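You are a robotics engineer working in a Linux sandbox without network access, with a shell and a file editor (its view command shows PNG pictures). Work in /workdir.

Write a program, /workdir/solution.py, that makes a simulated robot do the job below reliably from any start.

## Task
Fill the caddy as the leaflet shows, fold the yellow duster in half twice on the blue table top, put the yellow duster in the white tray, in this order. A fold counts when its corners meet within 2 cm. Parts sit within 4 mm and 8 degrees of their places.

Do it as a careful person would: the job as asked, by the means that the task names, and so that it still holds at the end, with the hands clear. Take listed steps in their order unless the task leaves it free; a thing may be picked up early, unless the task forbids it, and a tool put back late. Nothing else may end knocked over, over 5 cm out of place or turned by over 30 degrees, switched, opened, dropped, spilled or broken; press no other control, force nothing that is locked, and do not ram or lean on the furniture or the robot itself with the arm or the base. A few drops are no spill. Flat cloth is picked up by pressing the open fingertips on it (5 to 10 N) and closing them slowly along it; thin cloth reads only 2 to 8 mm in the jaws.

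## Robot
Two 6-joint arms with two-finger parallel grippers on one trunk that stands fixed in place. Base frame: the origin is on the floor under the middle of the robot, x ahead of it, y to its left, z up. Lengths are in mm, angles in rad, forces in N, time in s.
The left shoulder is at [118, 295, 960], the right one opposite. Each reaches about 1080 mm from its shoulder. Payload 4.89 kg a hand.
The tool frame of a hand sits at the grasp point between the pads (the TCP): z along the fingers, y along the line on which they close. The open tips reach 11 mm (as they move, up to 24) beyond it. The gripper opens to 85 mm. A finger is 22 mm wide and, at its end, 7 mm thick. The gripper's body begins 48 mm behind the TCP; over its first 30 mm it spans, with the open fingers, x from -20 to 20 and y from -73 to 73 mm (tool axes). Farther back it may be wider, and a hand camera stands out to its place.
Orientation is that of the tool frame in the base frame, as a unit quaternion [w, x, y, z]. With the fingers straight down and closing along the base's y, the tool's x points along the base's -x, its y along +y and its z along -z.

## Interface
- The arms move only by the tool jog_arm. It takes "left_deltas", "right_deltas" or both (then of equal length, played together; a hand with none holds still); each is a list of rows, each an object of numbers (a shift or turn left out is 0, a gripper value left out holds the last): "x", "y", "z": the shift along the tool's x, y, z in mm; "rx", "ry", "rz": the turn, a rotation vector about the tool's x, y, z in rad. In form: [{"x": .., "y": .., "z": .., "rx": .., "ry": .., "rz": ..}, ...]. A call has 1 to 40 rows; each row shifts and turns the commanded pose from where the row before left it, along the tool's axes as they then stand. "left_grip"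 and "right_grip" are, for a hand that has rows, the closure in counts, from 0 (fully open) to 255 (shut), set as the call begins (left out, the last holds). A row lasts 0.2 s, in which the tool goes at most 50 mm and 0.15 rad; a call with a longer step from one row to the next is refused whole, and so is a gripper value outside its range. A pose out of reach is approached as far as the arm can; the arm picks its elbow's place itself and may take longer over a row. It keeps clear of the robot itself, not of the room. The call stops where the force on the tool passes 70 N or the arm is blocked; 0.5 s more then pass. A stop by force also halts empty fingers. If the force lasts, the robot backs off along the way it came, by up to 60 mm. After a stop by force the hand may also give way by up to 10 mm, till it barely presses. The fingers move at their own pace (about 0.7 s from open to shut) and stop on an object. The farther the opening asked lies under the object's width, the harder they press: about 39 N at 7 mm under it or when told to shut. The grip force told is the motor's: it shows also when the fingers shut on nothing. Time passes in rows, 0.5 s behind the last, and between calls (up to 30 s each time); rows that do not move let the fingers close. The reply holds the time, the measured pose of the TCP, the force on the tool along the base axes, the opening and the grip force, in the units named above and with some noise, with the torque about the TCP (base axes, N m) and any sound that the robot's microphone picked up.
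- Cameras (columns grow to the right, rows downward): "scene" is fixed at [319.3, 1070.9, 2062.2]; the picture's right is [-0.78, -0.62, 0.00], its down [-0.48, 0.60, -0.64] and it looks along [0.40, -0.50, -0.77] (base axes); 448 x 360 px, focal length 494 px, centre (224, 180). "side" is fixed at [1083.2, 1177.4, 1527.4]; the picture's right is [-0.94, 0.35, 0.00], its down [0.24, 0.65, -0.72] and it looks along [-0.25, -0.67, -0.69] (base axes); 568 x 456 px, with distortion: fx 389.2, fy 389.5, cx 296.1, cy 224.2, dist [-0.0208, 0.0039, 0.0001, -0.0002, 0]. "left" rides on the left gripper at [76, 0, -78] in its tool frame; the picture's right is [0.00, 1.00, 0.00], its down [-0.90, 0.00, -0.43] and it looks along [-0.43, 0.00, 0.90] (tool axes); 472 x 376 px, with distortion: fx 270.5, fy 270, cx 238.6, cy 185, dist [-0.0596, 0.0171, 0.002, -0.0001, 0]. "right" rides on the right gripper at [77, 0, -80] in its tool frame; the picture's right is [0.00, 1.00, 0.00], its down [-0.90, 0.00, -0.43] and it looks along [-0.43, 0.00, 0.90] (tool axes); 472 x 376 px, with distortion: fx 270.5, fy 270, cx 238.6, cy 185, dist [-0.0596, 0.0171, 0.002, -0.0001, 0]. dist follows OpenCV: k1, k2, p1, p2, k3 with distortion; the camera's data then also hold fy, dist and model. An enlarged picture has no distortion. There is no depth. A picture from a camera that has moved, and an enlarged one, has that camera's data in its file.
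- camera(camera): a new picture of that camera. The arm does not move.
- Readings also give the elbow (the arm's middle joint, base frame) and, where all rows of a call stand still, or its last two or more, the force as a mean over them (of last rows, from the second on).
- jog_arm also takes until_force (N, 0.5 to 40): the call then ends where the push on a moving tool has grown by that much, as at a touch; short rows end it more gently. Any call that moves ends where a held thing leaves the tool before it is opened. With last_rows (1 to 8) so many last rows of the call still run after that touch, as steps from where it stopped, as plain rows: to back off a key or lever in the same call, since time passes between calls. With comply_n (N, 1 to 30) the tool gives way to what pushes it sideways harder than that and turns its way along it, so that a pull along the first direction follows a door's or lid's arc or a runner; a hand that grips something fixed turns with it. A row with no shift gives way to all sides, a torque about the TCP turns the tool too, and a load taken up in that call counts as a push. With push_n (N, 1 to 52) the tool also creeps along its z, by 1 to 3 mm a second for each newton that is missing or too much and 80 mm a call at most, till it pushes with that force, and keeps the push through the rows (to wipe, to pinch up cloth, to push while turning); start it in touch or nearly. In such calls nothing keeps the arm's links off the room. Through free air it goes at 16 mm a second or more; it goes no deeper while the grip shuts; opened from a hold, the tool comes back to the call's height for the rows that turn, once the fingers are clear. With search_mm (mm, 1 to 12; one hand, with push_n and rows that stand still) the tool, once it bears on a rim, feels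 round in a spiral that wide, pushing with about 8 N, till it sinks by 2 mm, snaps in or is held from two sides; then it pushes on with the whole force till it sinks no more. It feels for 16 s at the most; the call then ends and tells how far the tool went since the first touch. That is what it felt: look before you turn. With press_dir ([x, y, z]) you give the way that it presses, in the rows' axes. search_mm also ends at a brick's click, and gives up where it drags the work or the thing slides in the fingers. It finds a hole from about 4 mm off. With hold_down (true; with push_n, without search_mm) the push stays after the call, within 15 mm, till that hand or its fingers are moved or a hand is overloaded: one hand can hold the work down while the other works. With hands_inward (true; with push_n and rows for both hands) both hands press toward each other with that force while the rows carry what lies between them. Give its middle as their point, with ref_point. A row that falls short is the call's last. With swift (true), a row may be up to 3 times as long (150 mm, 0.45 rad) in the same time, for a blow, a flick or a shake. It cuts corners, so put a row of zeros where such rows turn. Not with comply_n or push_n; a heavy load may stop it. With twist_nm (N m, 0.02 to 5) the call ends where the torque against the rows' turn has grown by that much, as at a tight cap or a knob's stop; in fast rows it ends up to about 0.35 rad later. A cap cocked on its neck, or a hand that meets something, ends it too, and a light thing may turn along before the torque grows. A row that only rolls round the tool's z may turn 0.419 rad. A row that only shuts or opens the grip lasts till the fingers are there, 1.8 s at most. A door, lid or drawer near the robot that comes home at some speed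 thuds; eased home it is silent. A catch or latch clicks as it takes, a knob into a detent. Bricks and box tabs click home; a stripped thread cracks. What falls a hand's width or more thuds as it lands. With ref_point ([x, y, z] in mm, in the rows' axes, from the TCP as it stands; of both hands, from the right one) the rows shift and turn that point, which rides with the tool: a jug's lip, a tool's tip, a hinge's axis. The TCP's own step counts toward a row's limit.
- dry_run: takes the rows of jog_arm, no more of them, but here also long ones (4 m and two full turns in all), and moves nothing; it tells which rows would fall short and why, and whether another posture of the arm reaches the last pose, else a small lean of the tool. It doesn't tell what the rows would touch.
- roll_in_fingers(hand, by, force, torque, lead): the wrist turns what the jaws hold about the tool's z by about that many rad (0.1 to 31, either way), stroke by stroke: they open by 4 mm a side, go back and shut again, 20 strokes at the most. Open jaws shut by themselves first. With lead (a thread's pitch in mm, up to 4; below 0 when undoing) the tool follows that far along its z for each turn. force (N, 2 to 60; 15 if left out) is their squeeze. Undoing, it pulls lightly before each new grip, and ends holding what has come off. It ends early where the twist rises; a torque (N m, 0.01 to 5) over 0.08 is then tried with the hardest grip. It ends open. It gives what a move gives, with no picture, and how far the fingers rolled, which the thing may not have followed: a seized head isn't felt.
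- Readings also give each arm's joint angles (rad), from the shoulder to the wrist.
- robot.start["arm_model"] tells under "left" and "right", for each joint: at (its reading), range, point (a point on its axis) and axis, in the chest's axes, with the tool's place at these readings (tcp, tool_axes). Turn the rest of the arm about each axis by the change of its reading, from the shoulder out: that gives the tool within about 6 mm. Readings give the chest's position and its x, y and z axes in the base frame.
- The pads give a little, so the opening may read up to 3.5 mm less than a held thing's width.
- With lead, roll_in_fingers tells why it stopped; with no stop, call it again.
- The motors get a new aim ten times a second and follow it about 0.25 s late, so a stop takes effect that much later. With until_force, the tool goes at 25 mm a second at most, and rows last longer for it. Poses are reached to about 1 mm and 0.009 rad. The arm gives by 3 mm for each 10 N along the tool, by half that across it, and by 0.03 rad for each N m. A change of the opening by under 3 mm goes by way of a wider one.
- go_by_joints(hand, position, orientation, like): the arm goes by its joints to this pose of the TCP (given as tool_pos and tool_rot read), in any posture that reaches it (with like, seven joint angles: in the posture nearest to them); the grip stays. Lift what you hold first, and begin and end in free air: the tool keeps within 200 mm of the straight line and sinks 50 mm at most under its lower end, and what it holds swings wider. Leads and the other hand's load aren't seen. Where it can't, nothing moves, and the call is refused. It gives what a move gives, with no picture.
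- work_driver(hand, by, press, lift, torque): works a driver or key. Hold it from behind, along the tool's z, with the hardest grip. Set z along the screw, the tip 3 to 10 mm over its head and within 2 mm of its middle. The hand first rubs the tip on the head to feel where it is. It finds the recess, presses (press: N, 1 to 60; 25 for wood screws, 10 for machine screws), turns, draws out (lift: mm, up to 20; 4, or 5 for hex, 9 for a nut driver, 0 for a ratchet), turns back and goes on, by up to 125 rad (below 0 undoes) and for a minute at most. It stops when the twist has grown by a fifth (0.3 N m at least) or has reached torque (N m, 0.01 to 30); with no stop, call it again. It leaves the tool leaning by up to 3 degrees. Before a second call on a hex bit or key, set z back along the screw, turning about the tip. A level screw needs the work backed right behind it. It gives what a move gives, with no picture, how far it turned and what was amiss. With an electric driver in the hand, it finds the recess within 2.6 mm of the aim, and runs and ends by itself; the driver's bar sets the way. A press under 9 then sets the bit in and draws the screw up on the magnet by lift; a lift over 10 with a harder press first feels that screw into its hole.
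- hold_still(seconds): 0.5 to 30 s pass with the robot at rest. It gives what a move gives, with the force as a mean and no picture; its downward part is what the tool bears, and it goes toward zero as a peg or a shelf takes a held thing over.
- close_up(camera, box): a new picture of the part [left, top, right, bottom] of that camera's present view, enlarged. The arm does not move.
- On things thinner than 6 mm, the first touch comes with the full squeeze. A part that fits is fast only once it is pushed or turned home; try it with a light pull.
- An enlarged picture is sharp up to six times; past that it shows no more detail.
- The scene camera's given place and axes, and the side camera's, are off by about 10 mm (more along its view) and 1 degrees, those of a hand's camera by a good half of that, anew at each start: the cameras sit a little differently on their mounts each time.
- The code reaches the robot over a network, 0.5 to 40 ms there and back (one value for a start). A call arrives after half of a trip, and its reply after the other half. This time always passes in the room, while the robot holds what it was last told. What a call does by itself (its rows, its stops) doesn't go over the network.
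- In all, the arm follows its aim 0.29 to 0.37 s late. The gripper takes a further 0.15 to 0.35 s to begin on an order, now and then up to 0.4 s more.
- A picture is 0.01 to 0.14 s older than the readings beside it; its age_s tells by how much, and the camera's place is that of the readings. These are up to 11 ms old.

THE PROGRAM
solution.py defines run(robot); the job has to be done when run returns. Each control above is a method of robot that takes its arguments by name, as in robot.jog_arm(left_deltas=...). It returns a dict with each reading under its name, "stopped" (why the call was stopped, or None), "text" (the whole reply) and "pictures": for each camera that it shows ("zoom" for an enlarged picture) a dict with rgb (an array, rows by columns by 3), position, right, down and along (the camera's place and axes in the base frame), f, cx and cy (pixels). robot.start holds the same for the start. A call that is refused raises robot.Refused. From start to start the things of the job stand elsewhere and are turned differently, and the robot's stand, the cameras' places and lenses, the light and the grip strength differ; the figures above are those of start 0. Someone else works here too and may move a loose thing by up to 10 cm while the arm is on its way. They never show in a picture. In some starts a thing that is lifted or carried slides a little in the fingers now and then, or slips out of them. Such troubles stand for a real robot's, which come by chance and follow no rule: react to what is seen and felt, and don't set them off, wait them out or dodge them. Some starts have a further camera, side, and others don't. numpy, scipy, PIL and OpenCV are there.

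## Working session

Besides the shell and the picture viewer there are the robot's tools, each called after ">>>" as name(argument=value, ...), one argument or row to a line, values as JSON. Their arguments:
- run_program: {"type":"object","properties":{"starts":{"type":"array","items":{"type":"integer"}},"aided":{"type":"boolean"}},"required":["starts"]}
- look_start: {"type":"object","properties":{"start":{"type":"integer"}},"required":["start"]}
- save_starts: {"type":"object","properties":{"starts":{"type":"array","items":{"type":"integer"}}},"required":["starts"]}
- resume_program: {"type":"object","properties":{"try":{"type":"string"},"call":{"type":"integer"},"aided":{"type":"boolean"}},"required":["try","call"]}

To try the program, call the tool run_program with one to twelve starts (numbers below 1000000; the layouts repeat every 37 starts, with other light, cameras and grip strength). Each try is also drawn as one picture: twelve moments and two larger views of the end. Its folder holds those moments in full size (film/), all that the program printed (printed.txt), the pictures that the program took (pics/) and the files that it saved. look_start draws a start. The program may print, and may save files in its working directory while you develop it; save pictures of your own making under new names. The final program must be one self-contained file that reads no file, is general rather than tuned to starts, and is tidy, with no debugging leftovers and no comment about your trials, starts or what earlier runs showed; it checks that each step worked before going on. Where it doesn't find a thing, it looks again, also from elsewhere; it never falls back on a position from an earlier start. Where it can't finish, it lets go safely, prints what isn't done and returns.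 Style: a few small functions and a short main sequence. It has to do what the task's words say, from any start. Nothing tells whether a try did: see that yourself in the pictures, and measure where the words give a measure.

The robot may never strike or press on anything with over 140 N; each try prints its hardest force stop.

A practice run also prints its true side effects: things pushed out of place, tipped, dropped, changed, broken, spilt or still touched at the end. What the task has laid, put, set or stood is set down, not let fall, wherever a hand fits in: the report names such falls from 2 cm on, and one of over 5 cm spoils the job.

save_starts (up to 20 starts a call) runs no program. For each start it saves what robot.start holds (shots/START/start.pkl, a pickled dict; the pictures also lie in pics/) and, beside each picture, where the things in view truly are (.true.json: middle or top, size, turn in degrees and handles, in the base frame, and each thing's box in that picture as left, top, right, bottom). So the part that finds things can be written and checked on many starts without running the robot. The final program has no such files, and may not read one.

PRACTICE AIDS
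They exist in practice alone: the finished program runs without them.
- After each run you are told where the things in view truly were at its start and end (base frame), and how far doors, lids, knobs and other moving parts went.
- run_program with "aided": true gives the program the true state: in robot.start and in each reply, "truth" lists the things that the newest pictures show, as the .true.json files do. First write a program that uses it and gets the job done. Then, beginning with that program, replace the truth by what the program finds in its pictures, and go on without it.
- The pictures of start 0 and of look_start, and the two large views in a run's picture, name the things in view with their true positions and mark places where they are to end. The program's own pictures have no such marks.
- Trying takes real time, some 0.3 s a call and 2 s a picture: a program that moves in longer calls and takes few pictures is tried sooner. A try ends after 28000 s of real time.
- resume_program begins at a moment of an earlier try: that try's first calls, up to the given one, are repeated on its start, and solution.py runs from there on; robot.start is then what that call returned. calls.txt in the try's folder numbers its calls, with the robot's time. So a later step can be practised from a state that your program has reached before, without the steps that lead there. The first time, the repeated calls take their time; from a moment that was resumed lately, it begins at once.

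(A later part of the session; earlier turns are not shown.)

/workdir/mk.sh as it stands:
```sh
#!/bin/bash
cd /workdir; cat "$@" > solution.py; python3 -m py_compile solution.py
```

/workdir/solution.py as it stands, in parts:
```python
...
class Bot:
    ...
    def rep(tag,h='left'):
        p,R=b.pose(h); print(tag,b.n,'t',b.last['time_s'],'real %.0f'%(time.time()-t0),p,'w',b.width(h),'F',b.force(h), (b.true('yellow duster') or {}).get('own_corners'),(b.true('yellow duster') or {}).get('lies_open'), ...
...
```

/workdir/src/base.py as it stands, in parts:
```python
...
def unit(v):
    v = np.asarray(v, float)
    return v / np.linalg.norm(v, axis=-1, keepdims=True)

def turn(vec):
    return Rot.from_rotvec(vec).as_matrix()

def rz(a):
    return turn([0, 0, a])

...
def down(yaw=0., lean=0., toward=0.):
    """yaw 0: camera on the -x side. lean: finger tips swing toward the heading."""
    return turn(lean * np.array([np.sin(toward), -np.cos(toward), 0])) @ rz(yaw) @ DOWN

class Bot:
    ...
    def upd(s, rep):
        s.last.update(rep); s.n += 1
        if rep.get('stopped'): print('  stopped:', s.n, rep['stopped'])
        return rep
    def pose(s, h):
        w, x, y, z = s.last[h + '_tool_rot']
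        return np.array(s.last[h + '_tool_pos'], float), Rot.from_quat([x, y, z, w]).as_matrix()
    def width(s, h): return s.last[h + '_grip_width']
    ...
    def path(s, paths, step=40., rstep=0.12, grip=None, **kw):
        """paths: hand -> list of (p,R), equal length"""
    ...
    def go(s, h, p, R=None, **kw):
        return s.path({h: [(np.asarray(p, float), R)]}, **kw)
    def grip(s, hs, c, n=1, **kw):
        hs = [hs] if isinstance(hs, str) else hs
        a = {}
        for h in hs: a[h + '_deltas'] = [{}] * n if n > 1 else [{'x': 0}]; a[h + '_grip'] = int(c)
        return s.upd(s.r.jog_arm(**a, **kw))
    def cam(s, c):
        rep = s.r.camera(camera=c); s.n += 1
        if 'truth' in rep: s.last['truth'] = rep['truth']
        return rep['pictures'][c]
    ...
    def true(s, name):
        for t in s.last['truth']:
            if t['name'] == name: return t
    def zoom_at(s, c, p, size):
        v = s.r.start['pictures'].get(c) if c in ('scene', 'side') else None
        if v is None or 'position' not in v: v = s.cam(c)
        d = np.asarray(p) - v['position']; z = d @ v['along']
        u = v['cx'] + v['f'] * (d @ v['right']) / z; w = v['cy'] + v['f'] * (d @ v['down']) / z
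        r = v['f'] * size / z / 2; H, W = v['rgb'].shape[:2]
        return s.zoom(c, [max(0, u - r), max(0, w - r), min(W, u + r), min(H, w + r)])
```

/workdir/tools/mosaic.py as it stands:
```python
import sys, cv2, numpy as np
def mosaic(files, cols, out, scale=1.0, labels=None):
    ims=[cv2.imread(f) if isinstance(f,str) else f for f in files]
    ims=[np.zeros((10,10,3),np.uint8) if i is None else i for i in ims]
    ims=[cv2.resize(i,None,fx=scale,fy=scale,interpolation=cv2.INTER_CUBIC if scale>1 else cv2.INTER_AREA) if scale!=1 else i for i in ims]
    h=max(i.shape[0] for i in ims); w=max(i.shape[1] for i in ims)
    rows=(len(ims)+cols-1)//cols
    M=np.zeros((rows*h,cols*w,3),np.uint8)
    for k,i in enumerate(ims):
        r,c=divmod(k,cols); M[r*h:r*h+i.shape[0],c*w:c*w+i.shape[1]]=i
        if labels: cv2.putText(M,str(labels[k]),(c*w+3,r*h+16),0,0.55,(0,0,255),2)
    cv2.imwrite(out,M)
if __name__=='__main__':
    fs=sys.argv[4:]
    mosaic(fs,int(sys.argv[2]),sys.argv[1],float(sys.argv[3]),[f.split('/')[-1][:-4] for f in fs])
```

View /workdir/view/a.png

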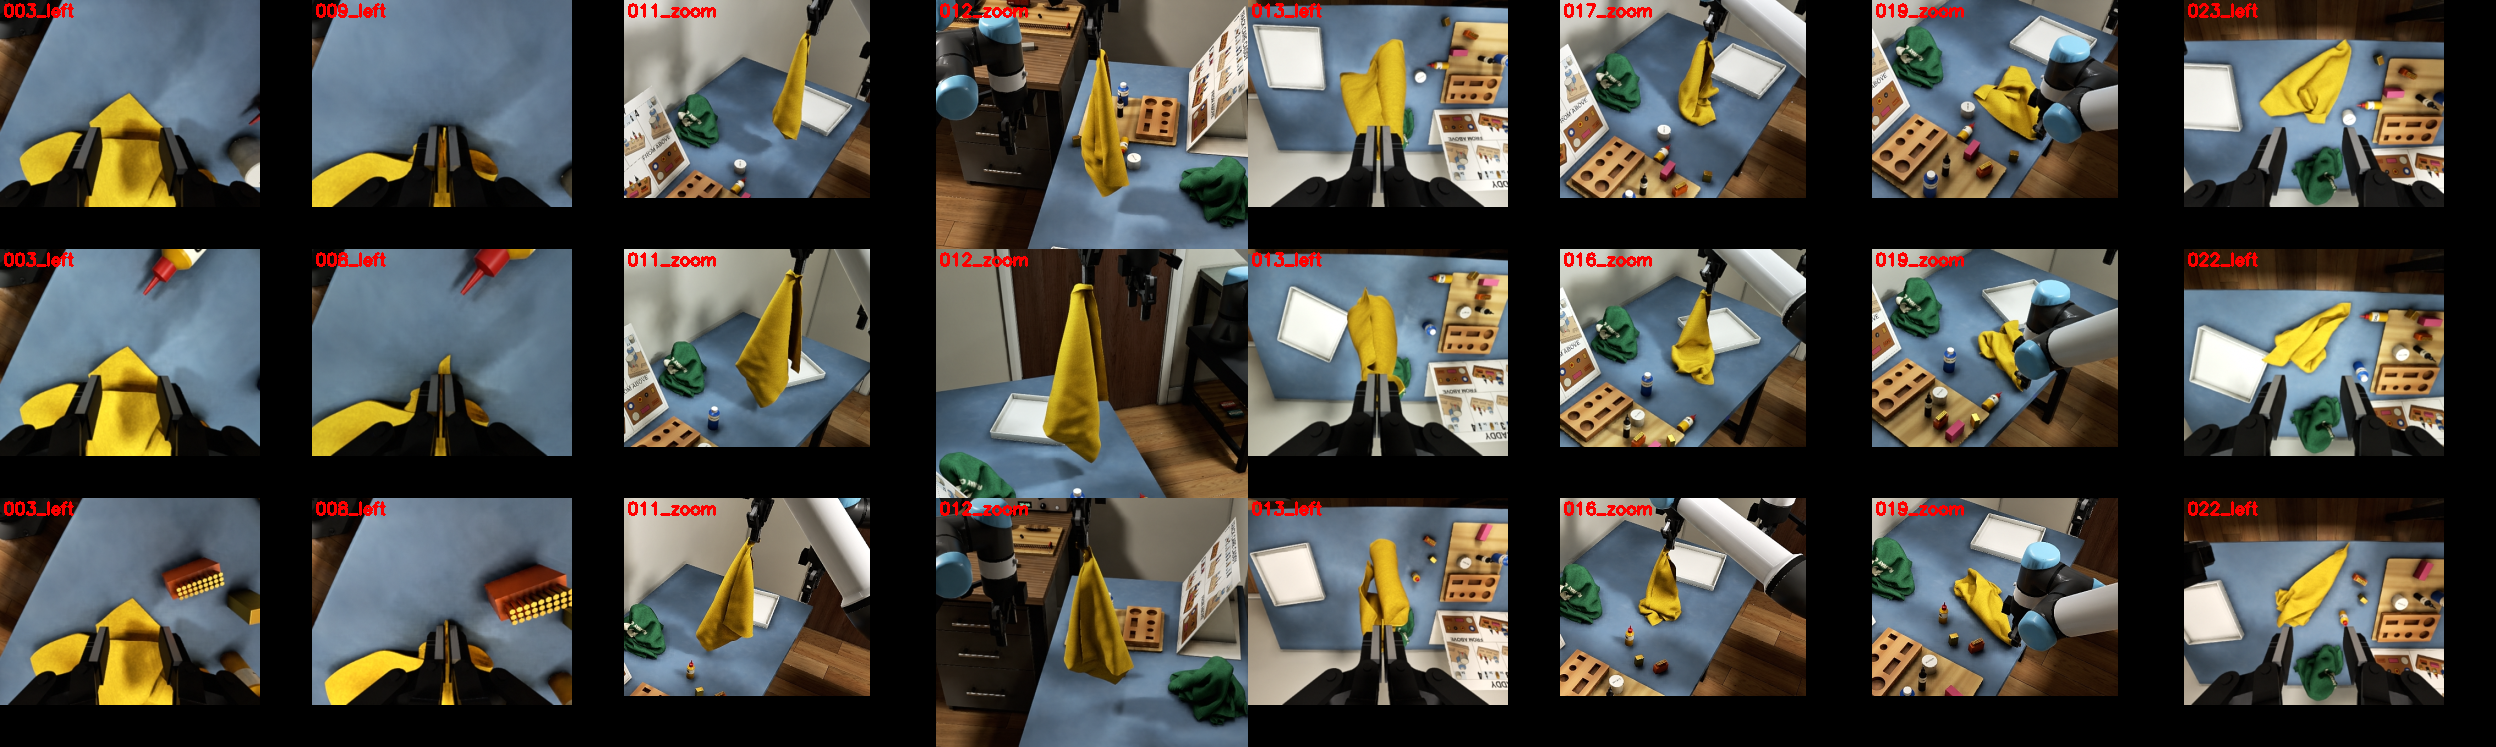

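```bash
cd /workdir
cat > src/kin0.py <<'E'
SIDE = {'left': 1., 'right': -1.}
def shoulder(h): return np.array([60., 420. * SIDE[h], 960.])

def arm_frame(h, p, z):
    w = p - 242. * z - shoulder(h)
    rho = np.hypot(w[0], w[1])
    phi = np.arctan2(w[1], w[0]) + SIDE[h] * np.arcsin(min(1., 134. / rho))
    r = np.array([np.cos(phi), np.sin(phi), 0.]); n = np.array([-r[1], r[0], 0.])
    a = unit(np.cross(z, n))
    k = w - 100. * a
    return a, np.hypot(k @ r, k[2])

def roll_of(h, p, R):
    a, _ = arm_frame(h, p, R[:, 2])
    return np.arctan2(-R[:, 2] @ np.cross(a, -R[:, 0]), a @ -R[:, 0])

def with_roll(h, p, z, q):
    a, _ = arm_frame(h, p, z)
    x = -(turn(-z * q) @ a)
    return np.column_stack([x, np.cross(z, x), z])

def reach_pose(h, p, yaw, lean_dir=None, minlean=0):
    """least lean that reaches; lean about the closing axis if lean_dir=='x'"""
    p = np.asarray(p, float); d = p - shoulder(h); head = np.arctan2(d[1], d[0])
    if lean_dir == 'x': head = yaw if np.cos(yaw - head) > 0 else yaw + np.pi
    for l in np.radians(np.arange(minlean, 91, 3)):
        R = down(yaw, l, head)
        if arm_frame(h, p, R[:, 2])[1] < 800: return R
    print('UNREACHABLE', h, p)
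    return R

def travel(b, goals, step=40., **kw):
    """goals: hand -> list of (p,R); roll-aware interpolation"""
    cur = {h: b.pose(h) for h in goals}; out = {h: [] for h in goals}
    for k in range(len(next(iter(goals.values())))):
        n = 1; seg = {}
        for h in goals:
            p0, R0 = cur[h]; p1, R1 = goals[h][k]; p1 = np.asarray(p1, float)
            q0, q1 = roll_of(h, p0, R0), np.clip(roll_of(h, p1, R1), -3.0, 3.0)
            seg[h] = (p0, p1, R0[:, 2], R1[:, 2], q0, q1); cur[h] = (p1, R1)
            n = max(n, np.linalg.norm(p1 - p0) / step, (abs(q1 - q0) + np.linalg.norm(R1[:, 2] - R0[:, 2])) / .11)
        n = int(np.ceil(n))
        for h in goals:
            p0, p1, z0, z1, q0, q1 = seg[h]
            for t in np.arange(1, n + 1) / n:
                p = p0 + t * (p1 - p0); z = unit(z0 + t * (z1 - z0))
                out[h].append((p, with_roll(h, p, z, q0 + t * (q1 - q0))))
    return b.path(out, step=49., rstep=.149, **kw)

LOG = open('log.txt', 'w')
class X(Bot):
    def __init__(s, robot):
        super().__init__(robot); s.t0 = time.time()
        s.T = {t['name']: t for t in s.last['truth']}
        t = s.T.get('blue table top'); s.a = np.radians(t['yaw'] + 90); s.R = rz(s.a); s.o = np.array(t['top'])
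        s.yaw = {}
    def W(s, p): return s.o + s.R @ np.asarray(p, float)
    def L(s, p): return (np.asarray(p, float) - s.o) @ s.R
    def corners(s):
        d = s.true('yellow duster')
        if d is None: s.cam('scene'); d = s.true('yellow duster')
        return s.L(d['own_corners'])
    def log(s, tag, *a):
        d = s.true('yellow duster') or {}
        print(tag, 'n%d t%.0f r%.0f' % (s.n, s.last['time_s'], time.time() - s.t0), 'w %.1f %.1f' % (s.width('left'), s.width('right')),
              str(s.L(d['own_corners']).round().astype(int).tolist()).replace(' ', '') if d else '', d.get('lies_open'), *a, file=LOG, flush=True)
    def at(s, h): return s.L(s.pose(h)[0])
    def mv(s, step=40., grip=None, **goals):
        g = {}
        for h, L in goals.items():
            g[h] = []
            for q in L:
                if len(q) > 3: s.yaw[h] = np.radians(q[3]) + s.a
                p = s.W(q[:3]); g[h].append((p, reach_pose(h, p, s.yaw.get(h, 0.))))
        return travel(s, g, step=step, grip=grip)
    def pick_yaw(s, h, p, yaw):
        c = [yaw, yaw + np.pi]
        return min(c, key=lambda y: abs(roll_of(h, p, down(y))))
    def pinch(s, h, g, yaw, gap=130, push=7, flip=True):
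        p = s.W([g[0], g[1], 0]); yaw = yaw + s.a
        if flip: yaw = s.pick_yaw(h, p, yaw)
        s.yaw[h] = yaw
        R = reach_pose(h, p + [0, 0, 60], yaw, 'x'); tip = lambda z: p + [0, 0, z] - 23 * R[:, 2]
        q = s.pose(h)[0]
        travel(s, {h: [(tip(max(90, q[2] - 790)), reach_pose(h, tip(max(90, q[2] - 790)), yaw)), (tip(50), R)]}, grip=gap)
        s.go(h, tip(12), R)
        s.go(h, tip(-12), R, until_force=4, step=5)
        s.grip(h, 255, n=6, push_n=push)
    def shot(s, size=620, z=0): s.zoom_at('scene', s.W([-130, 0, z]), size)
    def clear_parts(s):
        h = 'left' if abs(s.a) < .1 else 'right'; k = 0
        for n in ['cleaner bottle', 'oil bottle', 'wheel gauge', 'grease pot', 'abrasive block', 'wheel brush']:
            t = s.T.get(n)
            if t and s.L(t['centre'])[1] < 150:
                p = np.array(t['centre']); p[2] = max(t['foot_top_z'][1] - 15, 765)
                yaw = s.pick_yaw(h, p, np.radians(t['yaw'])); R = reach_pose(h, p + [0, 0, 60], yaw, 'x')
                travel(s, {h: [(p + [0, 0, 170], R), (p + [0, 0, 50], R)]}, grip=40); s.go(h, p, R); s.grip(h, 255)
                q = s.W([-260 + 0 * k, 425 + 55 * k, p[2] - 738]); k += 1
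                travel(s, {h: [(p + [0, 0, 150], R), (q + [0, 0, 150], reach_pose(h, q + [0, 0, 150], yaw)), (q + [0, 0, 2], R)]}); s.grip(h, 40); s.go(h, q + [0, 0, 150], R)
E
cat > exp.py <<'E'
def run(robot):
    b=X(robot); b.clear_parts()
    flat=abs(b.a)<.1
    rng=np.random.default_rng(int(abs(robot.start['pictures']['scene']['position'][0])*10))
    # A holds first corner and ends far, B takes the trailing tip near
    A,B=('left','right') if flat else ('right','left'); s=1 if flat else -1
    C=b.corners(); c=C[3]; u=unit((b.L(b.true('yellow duster')['centre'])-c)*[1,1,0])
    b.mv(**{B:[(-420,-350*s if flat else 350,350)]})
    b.pinch(A,c+u*18,np.arctan2(u[1],u[0])); b.log('pinch1')
    p=b.at(A)
    b.mv(35,**{A:[(p[0],p[1],250),(-250,-90*s,480)]}); robot.hold_still(seconds=1.5)
    b.mv(25,**{A:[(-240,-80*s,450),(-20,130*s,150)]}); b.log('laid1'); b.shot()
    C=b.corners(); u=unit((b.at(A)-C[1])*[1,1,0])
    b.pinch(B,C[1]+u*18,np.arctan2(u[1],u[0])); b.log('pinch2')
    m=np.array([-150,0,0]); d=unit([1,s,0]); e=np.array([-d[1],d[0],0])*s   # e: toward -x,+y*s
    H=lambda off,half,z:{A:[tuple(m+e*off+d*half+[0,0,z])],B:[tuple(m+e*off-d*half+[0,0,z])]}
    b.mv(25,**H(0,205,290)); b.log('tent'); b.shot(700,150)
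    half=rng.choice([80,120]); 
    b.mv(25,**H(-70,half,335)); robot.hold_still(seconds=1.5); b.log('swag',half); b.shot(700,150)
    b.mv(20,**H(-60,half,295)); b.mv(20,**H(30,half+20,170)); b.log('half'); b.shot()
    b.mv(20,**H(70,195,45)); b.log('down')
    b.grip([A,B],130); b.mv(**H(70,195,150)); b.mv(**{A:[(-330,300*s,330)],B:[(-420,-330*s,330)]}); b.log('free'); b.shot()
E
./mk.sh src/base.py src/kin0.py exp.py; cat > tools/show.sh <<'E'
#!/bin/bash
# show.sh cols scale [glob]  : logs and pictures of the last batch
cd /workdir; n=$(ls -d runs/* | tail -1 | cut -d_ -f1); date
for d in ${n}_*; do echo $d; cut -c1-${W:-220} $d/log.txt | grep -E "${G:-.}"; done
python3 - "$n" "$1" "$2" "${3:-*zoom}" <<'P'
import sys,glob; sys.path.insert(0,'tools')
from mosaic import *
n,cols,sc,g=sys.argv[1:]; cols=int(cols); F=[];L=[]
for d in sorted(glob.glob(n+'_*')):
    f=[x for x in sorted(glob.glob(f'{d}/pics/{g}.png')) if '/000_' not in x][-cols:] if '/' not in g else sorted(glob.glob(f'{d}/{g}'))[-cols:]
    f+=[None]*(cols-len(f)); F+=f; L+=[d.split('start')[1]+':'+(x.split('/')[-1][:3] if x else '') for x in f]
mosaic(F,cols,'view/a.png',float(sc),L)
P
E
chmod +x tools/show.sh
```

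```text
(no output)
```

>>> run_program(
  starts=[20,22,6,2,28],
  aided=true,
)

```text
start 20: the program ran to its end; ended at 65 s after 32 calls; force stops 0; side effects: none; picture: runs/007_start20/film.png
truly, at the start (base frame, mm): cleaner bottle middle [780.0, 592.0, 788.0], turned -90.0 degrees; oil bottle middle [666.0, 479.0, 788.0], turned 108.0 degrees; graphite tube middle [780.0, 525.0, 794.0], turned -90.0 degrees; wheel gauge middle [772.0, 483.0, 766.0], turned -57.0 degrees; grease pot middle [669.0, 350.0, 757.0], turned 162.0 degrees; abrasive block middle [748.0, 412.0, 765.0], turned -179.0 degrees; wheel brush middle [815.0, 450.0, 767.0], turned 92.0 degrees; yellow duster middle [773.0, 195.0, 758.0], its own corners [[815.0, 220.0, 741.0], [860.0, 153.0, 763.0], [691.0, 191.0, 741.0], [704.0, 284.0, 741.0]], 23% lying open; blue table top top [930.0, 250.0, 740.0], turned -90.0 degrees; white tray inside top [854.0, -81.0, 744.0], turned -119.0 degrees; white tray middle [854.0, -81.0, 751.0], turned -119.0 degrees; track rubber middle [390.0, 870.0, 760.0], turned 15.0 degrees; small parts board middle [815.0, 520.0, 744.0], turned -90.0 degrees
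truly, at the end (base frame, mm): cleaner bottle middle [780.0, 592.0, 788.0], turned -90.0 degrees; oil bottle middle [666.0, 479.0, 788.0], turned 108.0 degrees; graphite tube middle [780.0, 525.0, 794.0], turned -90.0 degrees; wheel gauge middle [772.0, 483.0, 766.0], turned -57.0 degrees; grease pot middle [671.0, 675.0, 757.0], turned 162.0 degrees; abrasive block middle [748.0, 412.0, 765.0], turned -178.0 degrees; wheel brush middle [815.0, 450.0, 767.0], turned 92.0 degrees; yellow duster middle [772.0, 273.0, 752.0], its own corners [[849.0, 158.0, 743.0], [600.0, 165.0, 724.0], [850.0, 165.0, 741.0], [860.0, 442.0, 772.0]], 40% lying open; blue table top top [930.0, 250.0, 740.0], turned -90.0 degrees; white tray inside top [854.0, -81.0, 744.0], turned -119.0 degrees; small parts board middle [815.0, 520.0, 744.0], turned -90.0 degrees; track care caddy middle [898.0, 521.0, 760.0], turned -90.0 degrees
  stopped: 10 stopped in row 5 (left hand): the force on the tool changed by as much as was asked; the commanded pose now lies on the row's line, as far along as the tool got
  stopped: 17 stopped in row 5 (right hand): the force on the tool changed by as much as was asked; the commanded pose now lies on the row's line, as far along as the tool got

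start 22: the program ran to its end; ended at 63 s after 32 calls; force stops 0; side effects: none; picture: runs/007_start22/film.png
truly, at the start (base frame, mm): cleaner bottle middle [830.0, 542.0, 788.0], turned -90.0 degrees; oil bottle middle [724.0, 366.0, 788.0], turned -9.0 degrees; graphite tube middle [830.0, 475.0, 794.0], turned -90.0 degrees; wheel gauge middle [871.0, 392.0, 766.0], turned -2.0 degrees; grease pot middle [730.0, 429.0, 766.0], turned -8.0 degrees; abrasive block middle [959.0, 297.0, 756.0], turned -47.0 degrees; wheel brush middle [787.0, 475.0, 767.0], turned -90.0 degrees; yellow duster middle [823.0, 145.0, 758.0], its own corners [[865.0, 170.0, 741.0], [910.0, 103.0, 763.0], [741.0, 141.0, 741.0], [754.0, 234.0, 741.0]], 23% lying open; blue table top top [980.0, 200.0, 740.0], turned -90.0 degrees; white tray inside top [906.0, -172.0, 744.0], turned -87.0 degrees; small parts board middle [865.0, 470.0, 744.0], turned -90.0 degrees
truly, at the end (base frame, mm): cleaner bottle middle [830.0, 542.0, 788.0], turned -90.0 degrees; oil bottle middle [724.0, 366.0, 788.0], turned -9.0 degrees; graphite tube middle [830.0, 475.0, 794.0], turned -90.0 degrees; wheel gauge middle [871.0, 392.0, 766.0], turned -2.0 degrees; grease pot middle [730.0, 429.0, 766.0], turned -8.0 degrees; abrasive block middle [719.0, 625.0, 756.0], turned -47.0 degrees; wheel brush middle [787.0, 475.0, 767.0], turned -90.0 degrees; yellow duster middle [947.0, 254.0, 757.0], its own corners [[990.0, 262.0, 741.0], [832.0, 215.0, 742.0], [999.0, 224.0, 741.0], [917.0, 405.0, 776.0]], 27% lying open; blue table top top [980.0, 200.0, 740.0], turned -90.0 degrees; white tray inside top [906.0, -172.0, 744.0], turned -87.0 degrees; small parts board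 middle [865.0, 470.0, 744.0], turned -90.0 degrees; track care caddy middle [948.0, 470.0, 760.0], turned -90.0 degrees
  stopped: 10 stopped in row 5 (left hand): the force on the tool changed by as much as was asked; the commanded pose now lies on the row's line, as far along as the tool got
  stopped: 17 stopped in row 4 (right hand): the force on the tool changed by as much as was asked; the commanded pose now lies on the row's line, as far along as the tool got
  stopped: 19 stopped in row 13 (right hand): the held thing left the tool; the commanded pose is now the measured one

start 6: the program ran to its end; ended at 71 s after 32 calls; force stops 0; side effects: none; picture: runs/007_start6/film.png
truly, at the start (base frame, mm): cleaner bottle middle [900.0, -203.0, 788.0], turned -135.0 degrees; oil bottle middle [791.0, -444.0, 779.0], turned 134.0 degrees; graphite tube middle [852.0, -251.0, 794.0], turned -135.0 degrees; wheel gauge middle [679.0, -229.0, 751.0], turned -119.0 degrees; grease pot middle [821.0, -313.0, 766.0], turned 53.0 degrees; abrasive block middle [791.0, -185.0, 765.0], turned -135.0 degrees; wheel brush middle [755.0, -232.0, 767.0], turned 135.0 degrees; yellow duster middle [614.0, -480.0, 758.0], its own corners [[661.0, -491.0, 741.0], [646.0, -570.0, 763.0], [553.0, -424.0, 741.0], [628.0, -368.0, 741.0]], 23% lying open; blue table top top [764.0, -551.0, 740.0], turned -135.0 degrees; white tray inside top [416.0, -746.0, 744.0], turned -168.0 degrees; white tray middle [416.0, -746.0, 751.0], turned -168.0 degrees; model shunter middle [633.0, 654.0, 794.0], turned -45.0 degrees; open wagon middle [763.0, 524.0, 785.0], turned -45.0 degrees
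truly, at the end (base frame, mm): cleaner bottle middle [900.0, -203.0, 788.0], turned -135.0 degrees; oil bottle middle [878.0, -65.0, 779.0], turned 134.0 degrees; graphite tube middle [852.0, -251.0, 794.0], turned -135.0 degrees; wheel gauge middle [679.0, -229.0, 751.0], turned -119.0 degrees; grease pot middle [821.0, -313.0, 766.0], turned 53.0 degrees; abrasive block middle [791.0, -185.0, 765.0], turned -135.0 degrees; wheel brush middle [755.0, -232.0, 767.0], turned 135.0 degrees; yellow duster middle [626.0, -430.0, 747.0], its own corners [[598.0, -466.0, 741.0], [576.0, -253.0, 711.0], [708.0, -364.0, 760.0], [577.0, -643.0, 764.0]], 38% lying open; blue table top top [764.0, -551.0, 740.0], turned -135.0 degrees; white tray inside top [416.0, -746.0, 744.0], turned -168.0 degrees; white tray middle [416.0, -746.0, 751.0], turned -168.0 degrees; track rubber middle [820.0, 269.0, 760.0], turned -30.0 degrees
  stopped: 10 stopped in row 4 (right hand): the force on the tool changed by as much as was asked; the commanded pose now lies on the row's line, as far along as the tool got
  stopped: 17 stopped in row 3 (left hand): the force on the tool changed by as much as was asked; the commanded pose now lies on the row's line, as far along as the tool got

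start 2: the program ran to its end; ended at 69 s after 34 calls; force stops 0; side effects: none; picture: runs/007_start2/film.png
truly, at the start (base frame, mm): cleaner bottle middle [829.0, -203.0, 788.0], turned -135.0 degrees; oil bottle middle [633.0, -248.0, 788.0], turned 40.0 degrees; graphite tube middle [781.0, -251.0, 794.0], turned -135.0 degrees; wheel gauge middle [752.0, -336.0, 766.0], turned 137.0 degrees; grease pot middle [659.0, -479.0, 757.0], turned 68.0 degrees; abrasive block middle [692.0, -214.0, 765.0], turned -91.0 degrees; wheel brush middle [728.0, -285.0, 767.0], turned -69.0 degrees; yellow duster middle [541.0, -478.0, 758.0], its own corners [[590.0, -491.0, 741.0], [574.0, -571.0, 762.0], [468.0, -412.0, 741.0], [539.0, -363.0, 742.0]], 24% lying open; blue table top top [693.0, -551.0, 740.0], turned -135.0 degrees; white tray inside top [310.0, -754.0, 744.0], turned -128.0 degrees; white tray middle [310.0, -754.0, 751.0], turned -128.0 degrees
truly, at the end (base frame, mm): cleaner bottle middle [829.0, -203.0, 788.0], turned -135.0 degrees; oil bottle middle [633.0, -248.0, 788.0], turned 40.0 degrees; graphite tube middle [781.0, -251.0, 794.0], turned -136.0 degrees; wheel gauge middle [752.0, -336.0, 766.0], turned 137.0 degrees; grease pot middle [811.0, -63.0, 758.0], turned 67.0 degrees; abrasive block middle [725.0, -207.0, 759.0], turned -71.0 degrees; wheel brush middle [752.0, -276.0, 757.0], turned -70.0 degrees; yellow duster middle [721.0, -219.0, 766.0], its own corners [[794.0, -75.0, 741.0], [777.0, -299.0, 785.0], [607.0, -347.0, 741.0], [653.0, -207.0, 750.0]], 34% lying open; blue table top top [693.0, -551.0, 740.0], turned -135.0 degrees; white tray inside top [310.0, -754.0, 744.0], turned -128.0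 degrees; white tray middle [310.0, -754.0, 751.0], turned -128.0 degrees; track rubber middle [749.0, 269.0, 760.0], turned -30.0 degrees
UNREACHABLE left [ 766.22640545 -314.7169984   800.        ]
  stopped: 19 stopped in row 3 (left hand): the force on the tool changed by as much as was asked; the commanded pose now lies on the row's line, as far along as the tool got

start 28: the program ran to its end; ended at 80 s after 38 calls; force stops 0; side effects: none; picture: runs/007_start28/film.png
truly, at the start (base frame, mm): cleaner bottle middle [899.0, -133.0, 788.0], turned -135.0 degrees; oil bottle middle [721.0, -155.0, 788.0], turned -78.0 degrees; graphite tube middle [852.0, -180.0, 794.0], turned -135.0 degrees; wheel gauge middle [659.0, -189.0, 757.0], turned 5.0 degrees; grease pot middle [822.0, -239.0, 766.0], turned 89.0 degrees; abrasive block middle [791.0, -114.0, 765.0], turned -135.0 degrees; wheel brush middle [763.0, -298.0, 748.0], turned 154.0 degrees; yellow duster middle [614.0, -409.0, 758.0], its own corners [[661.0, -421.0, 741.0], [646.0, -499.0, 763.0], [553.0, -353.0, 741.0], [628.0, -297.0, 741.0]], 23% lying open; blue table top top [764.0, -481.0, 740.0], turned -135.0 degrees; white tray inside top [435.0, -663.0, 744.0], turned -148.0 degrees; white tray middle [435.0, -663.0, 751.0], turned -148.0 degrees
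truly, at the end (base frame, mm): cleaner bottle middle [899.0, -133.0, 788.0], turned -135.0 degrees; oil bottle middle [721.0, -155.0, 788.0], turned -78.0 degrees; graphite tube middle [852.0, -180.0, 794.0], turned -135.0 degrees; wheel gauge middle [883.0, 6.0, 757.0], turned 5.0 degrees; grease pot middle [822.0, -239.0, 766.0], turned 89.0 degrees; abrasive block middle [791.0, -114.0, 765.0], turned -135.0 degrees; wheel brush middle [907.0, 65.0, 760.0], turned 95.0 degrees; yellow duster middle [634.0, -405.0, 750.0], its own corners [[609.0, -397.0, 741.0], [571.0, -185.0, 754.0], [624.0, -414.0, 741.0], [587.0, -568.0, 769.0]], 39% lying open; blue table top top [764.0, -481.0, 740.0], turned -135.0 degrees; white tray inside top [435.0, -663.0, 744.0], turned -148.0 degrees; white tray middle [435.0, -663.0, 751.0], turned -148.0 degrees; track rubber middle [820.0, 340.0, 760.0], turned -30.0 degrees; small parts board middle [873.0, -208.0, 744.0], turned -135.0 degrees
  stopped: 16 stopped in row 5 (right hand): the force on the tool changed by as much as was asked; the commanded pose now lies on the row's line, as far along as the tool got
  stopped: 23 stopped in row 5 (left hand): the force on the tool changed by as much as was asked; the commanded pose now lies on the row's line, as far along as the tool got
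```

```bash
cd /workdir; tools/show.sh 5 0.75
```

```text
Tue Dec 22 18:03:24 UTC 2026
runs/007_start2
pinch1 n12 t24 r62 w 85.2 0.1 [[-265,408,1],[-120,236,47],[-205,83,1],[-272,215,10]] 0.34
laid1 n14 t36 r81 w 85.2 0.1 [[-265,408,1],[-120,236,47],[-205,83,1],[-272,215,10]] 0.34
pinch2 n20 t49 r113 w 0.0 0.1 [[-265,408,1],[-119,238,45],[-205,83,1],[-272,215,10]] 0.34
tent n21 t54 r122 w 0.0 0.1 [[-265,408,1],[-119,238,45],[-205,83,1],[-272,215,10]] 0.34
swag n23 t56 r129 w 0.0 0.1 [[-265,408,1],[-119,238,45],[-205,83,1],[-272,215,10]] 0.34 120
half n26 t61 r136 w 0.0 0.1 [[-265,408,1],[-119,238,45],[-205,83,1],[-272,215,10]] 0.34
down n28 t63 r142 w 0.0 0.1 [[-265,408,1],[-119,238,45],[-205,83,1],[-272,215,10]] 0.34
free n31 t68 r148 w 41.8 41.7 [[-265,408,1],[-119,238,45],[-205,83,1],[-272,215,10]] 0.34
runs/007_start20
pinch1 n11 t24 r39 w 1.3 85.1 [[-115,-30,1],[-71,-97,23],[-240,-59,1],[-224,43,1]] 0.23
laid1 n13 t34 r145 w 1.3 85.1 [[-89,-69,3],[-249,-155,1],[-88,18,1],[-16,148,109]] 0.41
pinch2 n18 t43 r208 w 1.3 1.4 [[-88,-67,1],[-247,-151,1],[-87,18,1],[-18,146,108]] 0.4
tent n19 t46 r222 w 1.3 1.4 [[-92,-43,54],[-293,-158,260],[-150,10,43],[0,162,249]] 0.26
swag n21 t48 r243 w 1.3 1.4 [[-77,-96,40],[-145,-112,305],[-76,-90,42],[-42,21,291]] 0.13 80
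half n24 t54 r272 w 1.3 1.4 [[-77,-87,3],[-236,-59,145],[-77,-81,1],[-102,112,131]] 0.23
down n26 t57 r294 w 1.3 1.4 [[-81,-92,3],[-335,-101,11],[-80,-85,1],[-67,199,32]] 0.39
free n29 t65 r315 w 41.7 41.8 [[-81,-92,3],[-330,-85,-16],[-80,-85,1],[-70,192,32]] 0.4
runs/007_start22
pinch1 n11 t24 r43 w 2.6 85.1 [[-115,-30,1],[-71,-97,23],[-240,-59,1],[-225,32,10]] 0.22
laid1 n13 t34 r99 w 2.6 85.1 [[-215,20,7],[-192,-22,1],[-180,11,22],[-27,142,134]] 0.22
pinch2 n18 t44 r151 w 2.6 11.7 [[-203,8,2],[-194,-21,1],[-177,6,33],[-27,142,134]] 0.21
tent n19 t47 r170 w 2.6 0.1 [[-86,127,1],[-153,-3,1],[46,160,1],[-11,157,267]] 0.19
swag n21 t48 r187 w 2.6 0.1 [[7,44,32],[-149,16,2],[45,22,48],[-20,45,317]] 0.12 120
half n24 t54 r213 w 2.6 0.1 [[10,62,1],[-148,15,2],[19,24,1],[-83,134,157]] 0.22
down n26 t56 r230 w 2.6 0.1 [[10,62,1],[-148,15,2],[19,24,1],[-69,197,42]] 0.26
free n29 t63 r245 w 41.3 41.7 [[10,62,1],[-148,15,2],[19,24,1],[-63,205,36]] 0.27
runs/007_start28
pinch1 n17 t42 r90 w 85.1 4.5 [[-115,-30,1],[-71,-97,23],[-240,-59,1],[-221,25,1]] 0.22
laid1 n19 t52 r145 w 85.1 2.3 [[-199,-79,5],[-230,131,1],[-133,-86,1],[-26,-122,124]] 0.35
pinch2 n24 t62 r185 w 0.4 2.3 [[-199,-79,4],[-226,127,11],[-133,-86,1],[-26,-122,124]] 0.35
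tent n25 t65 r198 w 0.4 2.3 [[-161,-40,52],[-303,157,272],[-127,-16,70],[-10,-137,266]] 0.26
swag n27 t67 r213 w 0.4 2.3 [[-105,12,44],[-187,144,319],[-90,2,56],[-21,-28,310]] 0.2 120
half n30 t72 r227 w 0.4 2.3 [[-168,-49,1],[-278,87,154],[-146,-50,1],[-77,-114,147]] 0.28
down n32 t75 r237 w 0.4 2.3 [[-169,-50,1],[-346,97,33],[-147,-51,1],[-66,-181,21]] 0.38
free n35 t80 r247 w 41.7 41.6 [[-169,-50,1],[-346,73,14],[-146,-52,1],[-64,-187,29]] 0.39
runs/007_start6
pinch1 n11 t29 r61 w 85.1 2.9 [[-115,-30,1],[-71,-98,23],[-239,-57,1],[-221,29,15]] 0.22
laid1 n13 t39 r120 w 85.1 2.3 [[-167,-48,1],[-226,54,3],[-92,68,6],[-30,-120,137]] 0.3
pinch2 n18 t53 r190 w 3.8 2.3 [[-168,-50,1],[-220,49,5],[-99,66,4],[-30,-120,138]] 0.28
tent n19 t56 r207 w 3.5 2.0 [[-128,18,17],[-299,153,265],[-177,78,160],[-11,-137,279]] 0.2
swag n21 t58 r222 w 3.5 2.0 [[-128,15,16],[-181,140,314],[-129,136,149],[-20,-28,325]] 0.17 120
half n24 t64 r237 w 3.5 2.0 [[-185,-53,1],[-276,86,150],[-159,117,27],[-79,-113,157]] 0.27
down n26 t66 r248 w 3.5 2.0 [[-185,-54,1],[-347,94,26],[-174,102,14],[-67,-177,35]] 0.37
free n29 t71 r259 w 41.7 42.1 [[-177,-57,1],[-344,78,-29],[-172,93,20],[-67,-197,24]] 0.38
```

View /workdir/view/a.png

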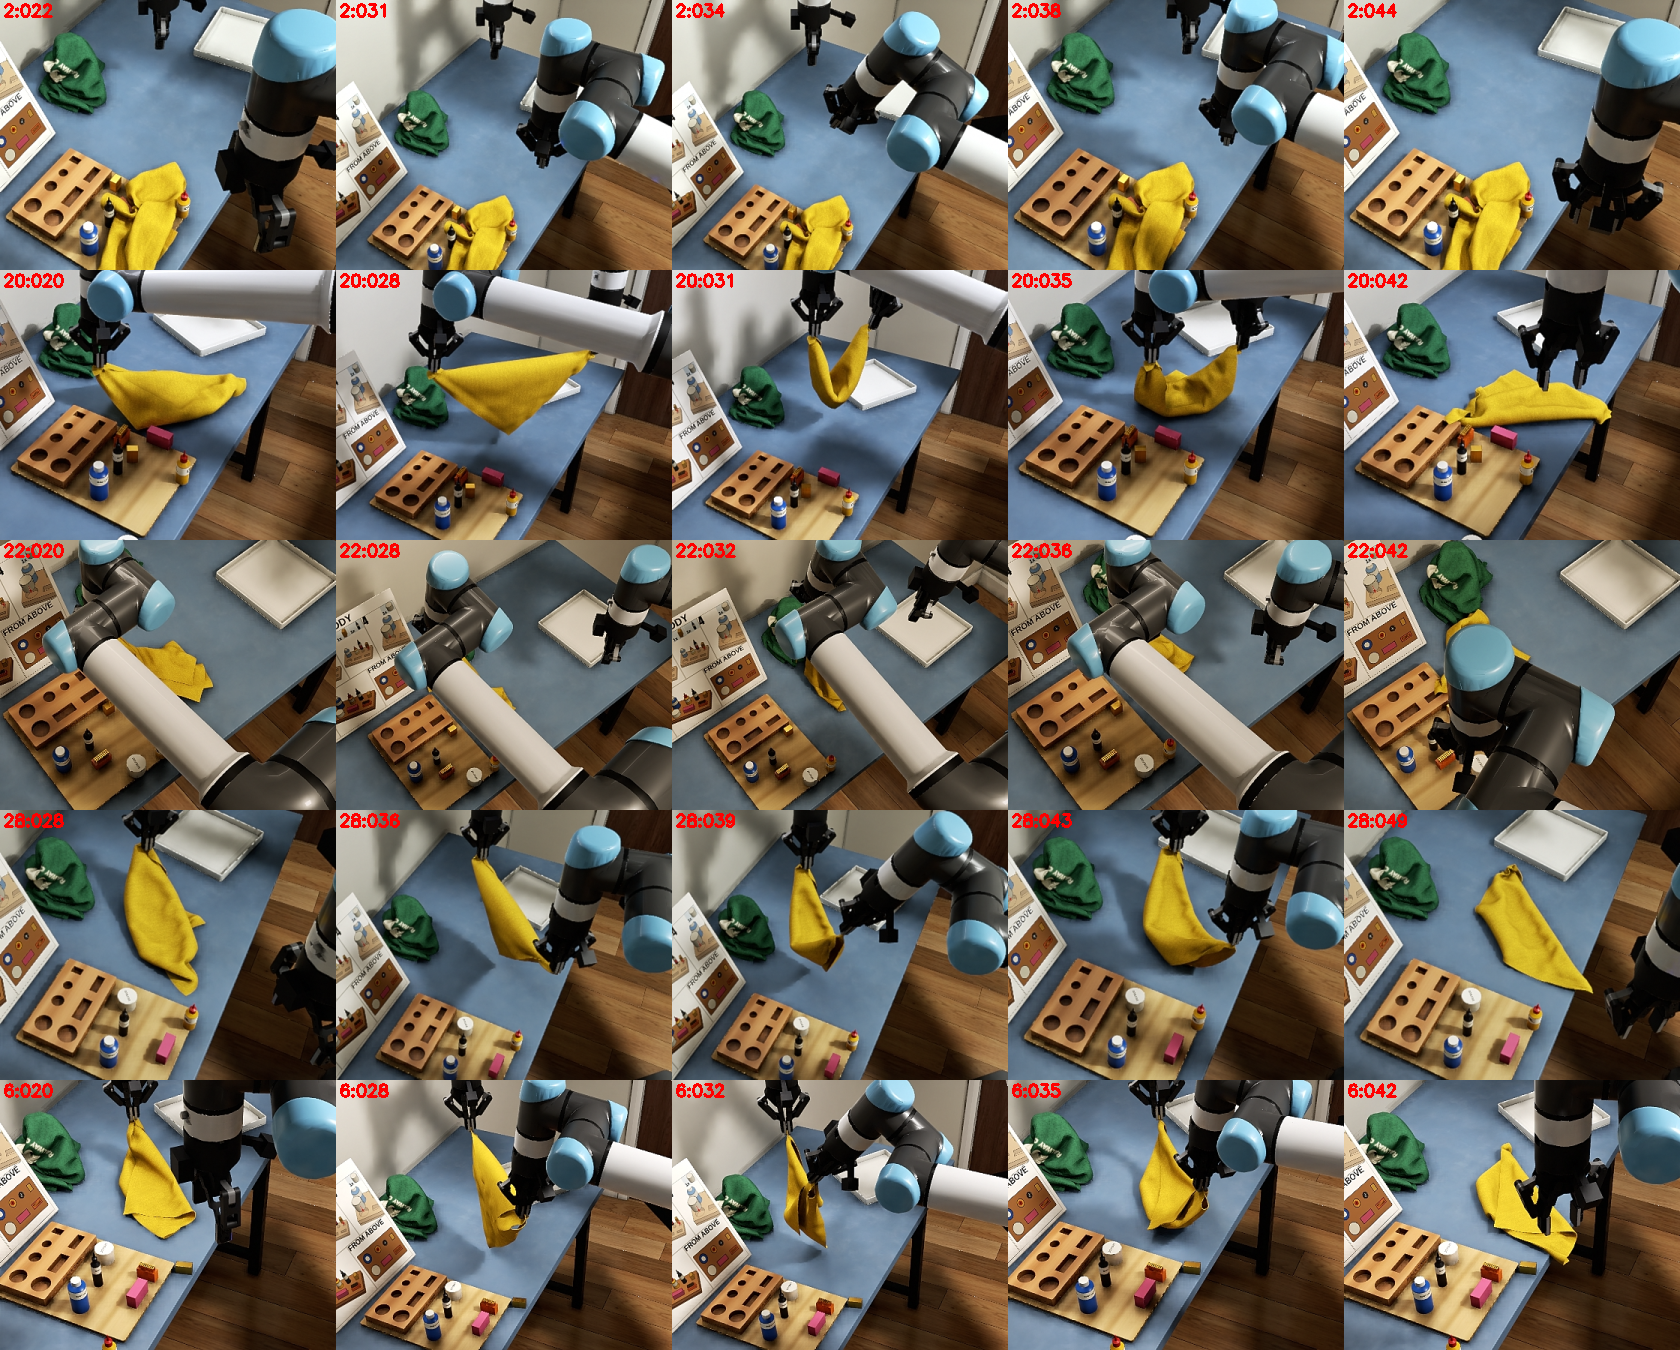

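```bash
cd /workdir; grep -n . runs/007_start20/calls.txt | sed -n 17,22p; python3 - <<'E'
import re
s=open('src/kin0.py').read()
s=s.replace("t = s.T.get('blue table top');","t = s.T.get('blue table top') or (s.cam('scene') and s.true('blue table top'));")
open('src/kin0.py','w').write(s)
s=open('src/base.py').read()
s=s.replace("if rep.get('stopped'): print(","if rep.get('stopped') and 'as much as was asked' not in rep['stopped']: print(").replace("rep['stopped'])\n","rep['stopped'][:90])\n")
s=s.replace("v = s.r.start['pictures'].get(c) if c in ('scene', 'side') else None","v = s.__dict__.setdefault('fix', {}).get(c)").replace("if v is None or 'position' not in v: v = s.cam(c)","if v is None: v = s.fix[c] = (s.r.start.get('pictures') or {}).get(c) or s.cam(c)")
open('src/base.py','w').write(s)
E
cat > exp.py <<'E'
def run(robot):
    b=X(robot); A,B='left','right'
    for h in (A,B):
        R=b.pose(h)[1]; b.yaw[h]=np.arctan2(-R[1,0],-R[0,0])
    b.log('start',b.yaw)
    b.yaw[A]+=np.pi/4; b.yaw[B]+=np.pi/4
    H=lambda x,z:{A:[(x,195,z)],B:[(x,-215,z)]}
    b.mv(30,**H(-330,280)); b.mv(20,**H(-320,240)); b.mv(20,**H(-250,215)); b.mv(20,**H(-100,70)); b.mv(20,**H(-70,45)); b.log('down')
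    b.grip([A,B],130); b.mv(**H(-70,150)); b.mv(**{A:[(-200,0,330,0)],B:[(-420,-330,330)]}); b.log('free'); b.cam(A)
E
./mk.sh src/base.py src/kin0.py exp.py
```

```text
17:17 38.6 s jog_arm
18:18 40.1 s jog_arm
19:19 42.6 s jog_arm
20:20 45.5 s jog_arm
21:21 45.5 s close_up
22:22 47.8 s jog_arm
```

>>> resume_program(
  try="runs/007_start20",
  call=20,
  aided=true,
)

```text
start 20: the program ran to its end; ended at 62 s after 9 calls; force stops 1, the hardest at 70 N; side effects: none; picture: runs/008_start20/film.png
truly, at the start (base frame, mm): cleaner bottle middle [780.0, 592.0, 788.0], turned -90.0 degrees; oil bottle middle [666.0, 479.0, 788.0], turned 108.0 degrees; graphite tube middle [780.0, 525.0, 794.0], turned -90.0 degrees; wheel gauge middle [772.0, 483.0, 766.0], turned -57.0 degrees; grease pot middle [669.0, 350.0, 757.0], turned 162.0 degrees; abrasive block middle [748.0, 412.0, 765.0], turned -179.0 degrees; wheel brush middle [815.0, 450.0, 767.0], turned 92.0 degrees; yellow duster middle [773.0, 195.0, 758.0], its own corners [[815.0, 220.0, 741.0], [860.0, 153.0, 763.0], [691.0, 191.0, 741.0], [704.0, 284.0, 741.0]], 23% lying open; blue table top top [930.0, 250.0, 740.0], turned -90.0 degrees; white tray inside top [854.0, -81.0, 744.0], turned -119.0 degrees; white tray middle [854.0, -81.0, 751.0], turned -119.0 degrees; track rubber middle [390.0, 870.0, 760.0], turned 15.0 degrees; small parts board middle [815.0, 520.0, 744.0], turned -90.0 degrees
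truly, at the end (base frame, mm): cleaner bottle middle [780.0, 592.0, 788.0], turned -90.0 degrees; oil bottle middle [666.0, 479.0, 788.0], turned 108.0 degrees; graphite tube middle [780.0, 525.0, 794.0], turned -90.0 degrees; wheel gauge middle [772.0, 483.0, 766.0], turned -57.0 degrees; grease pot middle [671.0, 675.0, 757.0], turned 162.0 degrees; abrasive block middle [748.0, 412.0, 765.0], turned -178.0 degrees; wheel brush middle [824.0, 455.0, 757.0], turned 91.0 degrees; yellow duster middle [809.0, 248.0, 749.0], its own corners [[795.0, 244.0, 741.0], [876.0, 45.0, 759.0], [639.0, 254.0, 742.0], [836.0, 418.0, 796.0]], 49% lying open; blue table top top [930.0, 250.0, 740.0], turned -90.0 degrees; white tray inside top [854.0, -81.0, 744.0], turned -119.0 degrees; small parts board middle [815.0, 520.0, 744.0], turned -90.0 degrees; track care caddy middle [898.0, 520.0, 760.0], turned -90.0 degrees
  stopped: 5 stopped in row 3 (left hand): the force on the tool passed its limit at 70 N (the readings
```

```bash
cd /workdir; tools/show.sh 1 1.2 '*left'; tail -3 $(ls -d runs/* | tail -1)/calls.txt
```

```text
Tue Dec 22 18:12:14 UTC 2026
runs/008_start20
start n0 t46 r0 w 1.5 1.5 [[-92,-43,54],[-293,-158,260],[-150,10,43],[0,162,249]] 0.26 {'left': np.float64(-0.9129922167875191), 'right': np.float64(0.8843730690065659)}
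down n5 t56 r52 w 0.0 1.5 [[-135,-6,1],[-66,-210,29],[-291,4,2],[-106,197,44]] 0.48
free n8 t62 r67 w 42.3 41.5 [[-135,-6,1],[-54,-205,19],[-291,4,2],[-94,168,56]] 0.49
27 58.2 s jog_arm
28 62.1 s jog_arm
29 62.1 s camera
```

View /workdir/view/a.png

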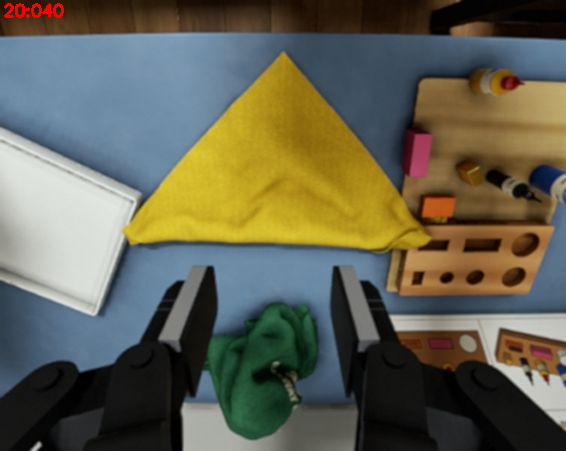

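```bash
cd /workdir; cat > exp.py <<'E'
def run(robot):
    b=X(robot); A,B='left','right'
    C=b.corners(); b.log('start')
    u=np.array([1,0,0.]); b.pinch(A,C[2]+u*18,0.); 
    b.mv(**{A:[(-273,4,100)]})
    C=b.corners(); u=unit([-.4,1,0]); b.pinch(B,C[1]+u*20,np.arctan2(u[1],u[0])); b.log('pinched',b.yaw)
    b.mv(25,**{A:[(-273,40,200)],B:[(-130,-180,200)]})
    w=140; y0=-15
    H=lambda x,z:{A:[(x,y0+w,z,45)],B:[(x,y0-w,z,-45)]}
    b.mv(25,**H(-290,370)); robot.hold_still(seconds=1.5); b.log('hang'); b.shot(700,150)
    b.mv(20,**H(-330,320)); b.mv(20,**H(-250,280)); b.mv(20,**H(-40,75)); b.mv(15,**H(5,32)); b.log('down'); b.shot()
    b.cam(A); b.cam(B)
    b.grip([A,B],130); b.mv(**H(5,150)); b.mv(**{A:[(-200,0,330,0)],B:[(-420,-330,330)]}); b.log('free'); b.cam(A)
E
./mk.sh src/base.py src/kin0.py exp.py
```

```text
(no output)
```

>>> resume_program(
  try="runs/008_start20",
  call=29,
  aided=true,
)

```text
start 20: the program ran to its end; ended at 111 s after 25 calls; force stops 1, the hardest at 70 N; side effects: none; picture: runs/009_start20/film.png
truly, at the start (base frame, mm): cleaner bottle middle [780.0, 592.0, 788.0], turned -90.0 degrees; oil bottle middle [666.0, 479.0, 788.0], turned 108.0 degrees; graphite tube middle [780.0, 525.0, 794.0], turned -90.0 degrees; wheel gauge middle [772.0, 483.0, 766.0], turned -57.0 degrees; grease pot middle [669.0, 350.0, 757.0], turned 162.0 degrees; abrasive block middle [748.0, 412.0, 765.0], turned -179.0 degrees; wheel brush middle [815.0, 450.0, 767.0], turned 92.0 degrees; yellow duster middle [773.0, 195.0, 758.0], its own corners [[815.0, 220.0, 741.0], [860.0, 153.0, 763.0], [691.0, 191.0, 741.0], [704.0, 284.0, 741.0]], 23% lying open; blue table top top [930.0, 250.0, 740.0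], turned -90.0 degrees; white tray inside top [854.0, -81.0, 744.0], turned -119.0 degrees; white tray middle [854.0, -81.0, 751.0], turned -119.0 degrees; track rubber middle [390.0, 870.0, 760.0], turned 15.0 degrees; small parts board middle [815.0, 520.0, 744.0], turned -90.0 degrees
truly, at the end (base frame, mm): cleaner bottle middle [780.0, 592.0, 788.0], turned -90.0 degrees; oil bottle middle [666.0, 479.0, 788.0], turned 108.0 degrees; graphite tube middle [780.0, 525.0, 794.0], turned -90.0 degrees; wheel gauge middle [772.0, 483.0, 766.0], turned -57.0 degrees; grease pot middle [671.0, 675.0, 757.0], turned 162.0 degrees; abrasive block middle [748.0, 412.0, 765.0], turned -178.0 degrees; wheel brush middle [824.0, 455.0, 757.0], turned 91.0 degrees; yellow duster middle [823.0, 242.0, 743.0], its own corners [[659.0, 75.0, 741.0], [983.0, 80.0, 755.0], [984.0, 403.0, 754.0], [690.0, 403.0, 741.0]], 94% lying open; blue table top top [930.0, 250.0, 740.0], turned -90.0 degrees; white tray inside top [860.0, -99.0, 744.0], turned -119.0 degrees; small parts board middle [815.0, 520.0, 744.0], turned -90.0 degrees; track care caddy middle [898.0, 520.0, 760.0], turned -90.0 degrees
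```

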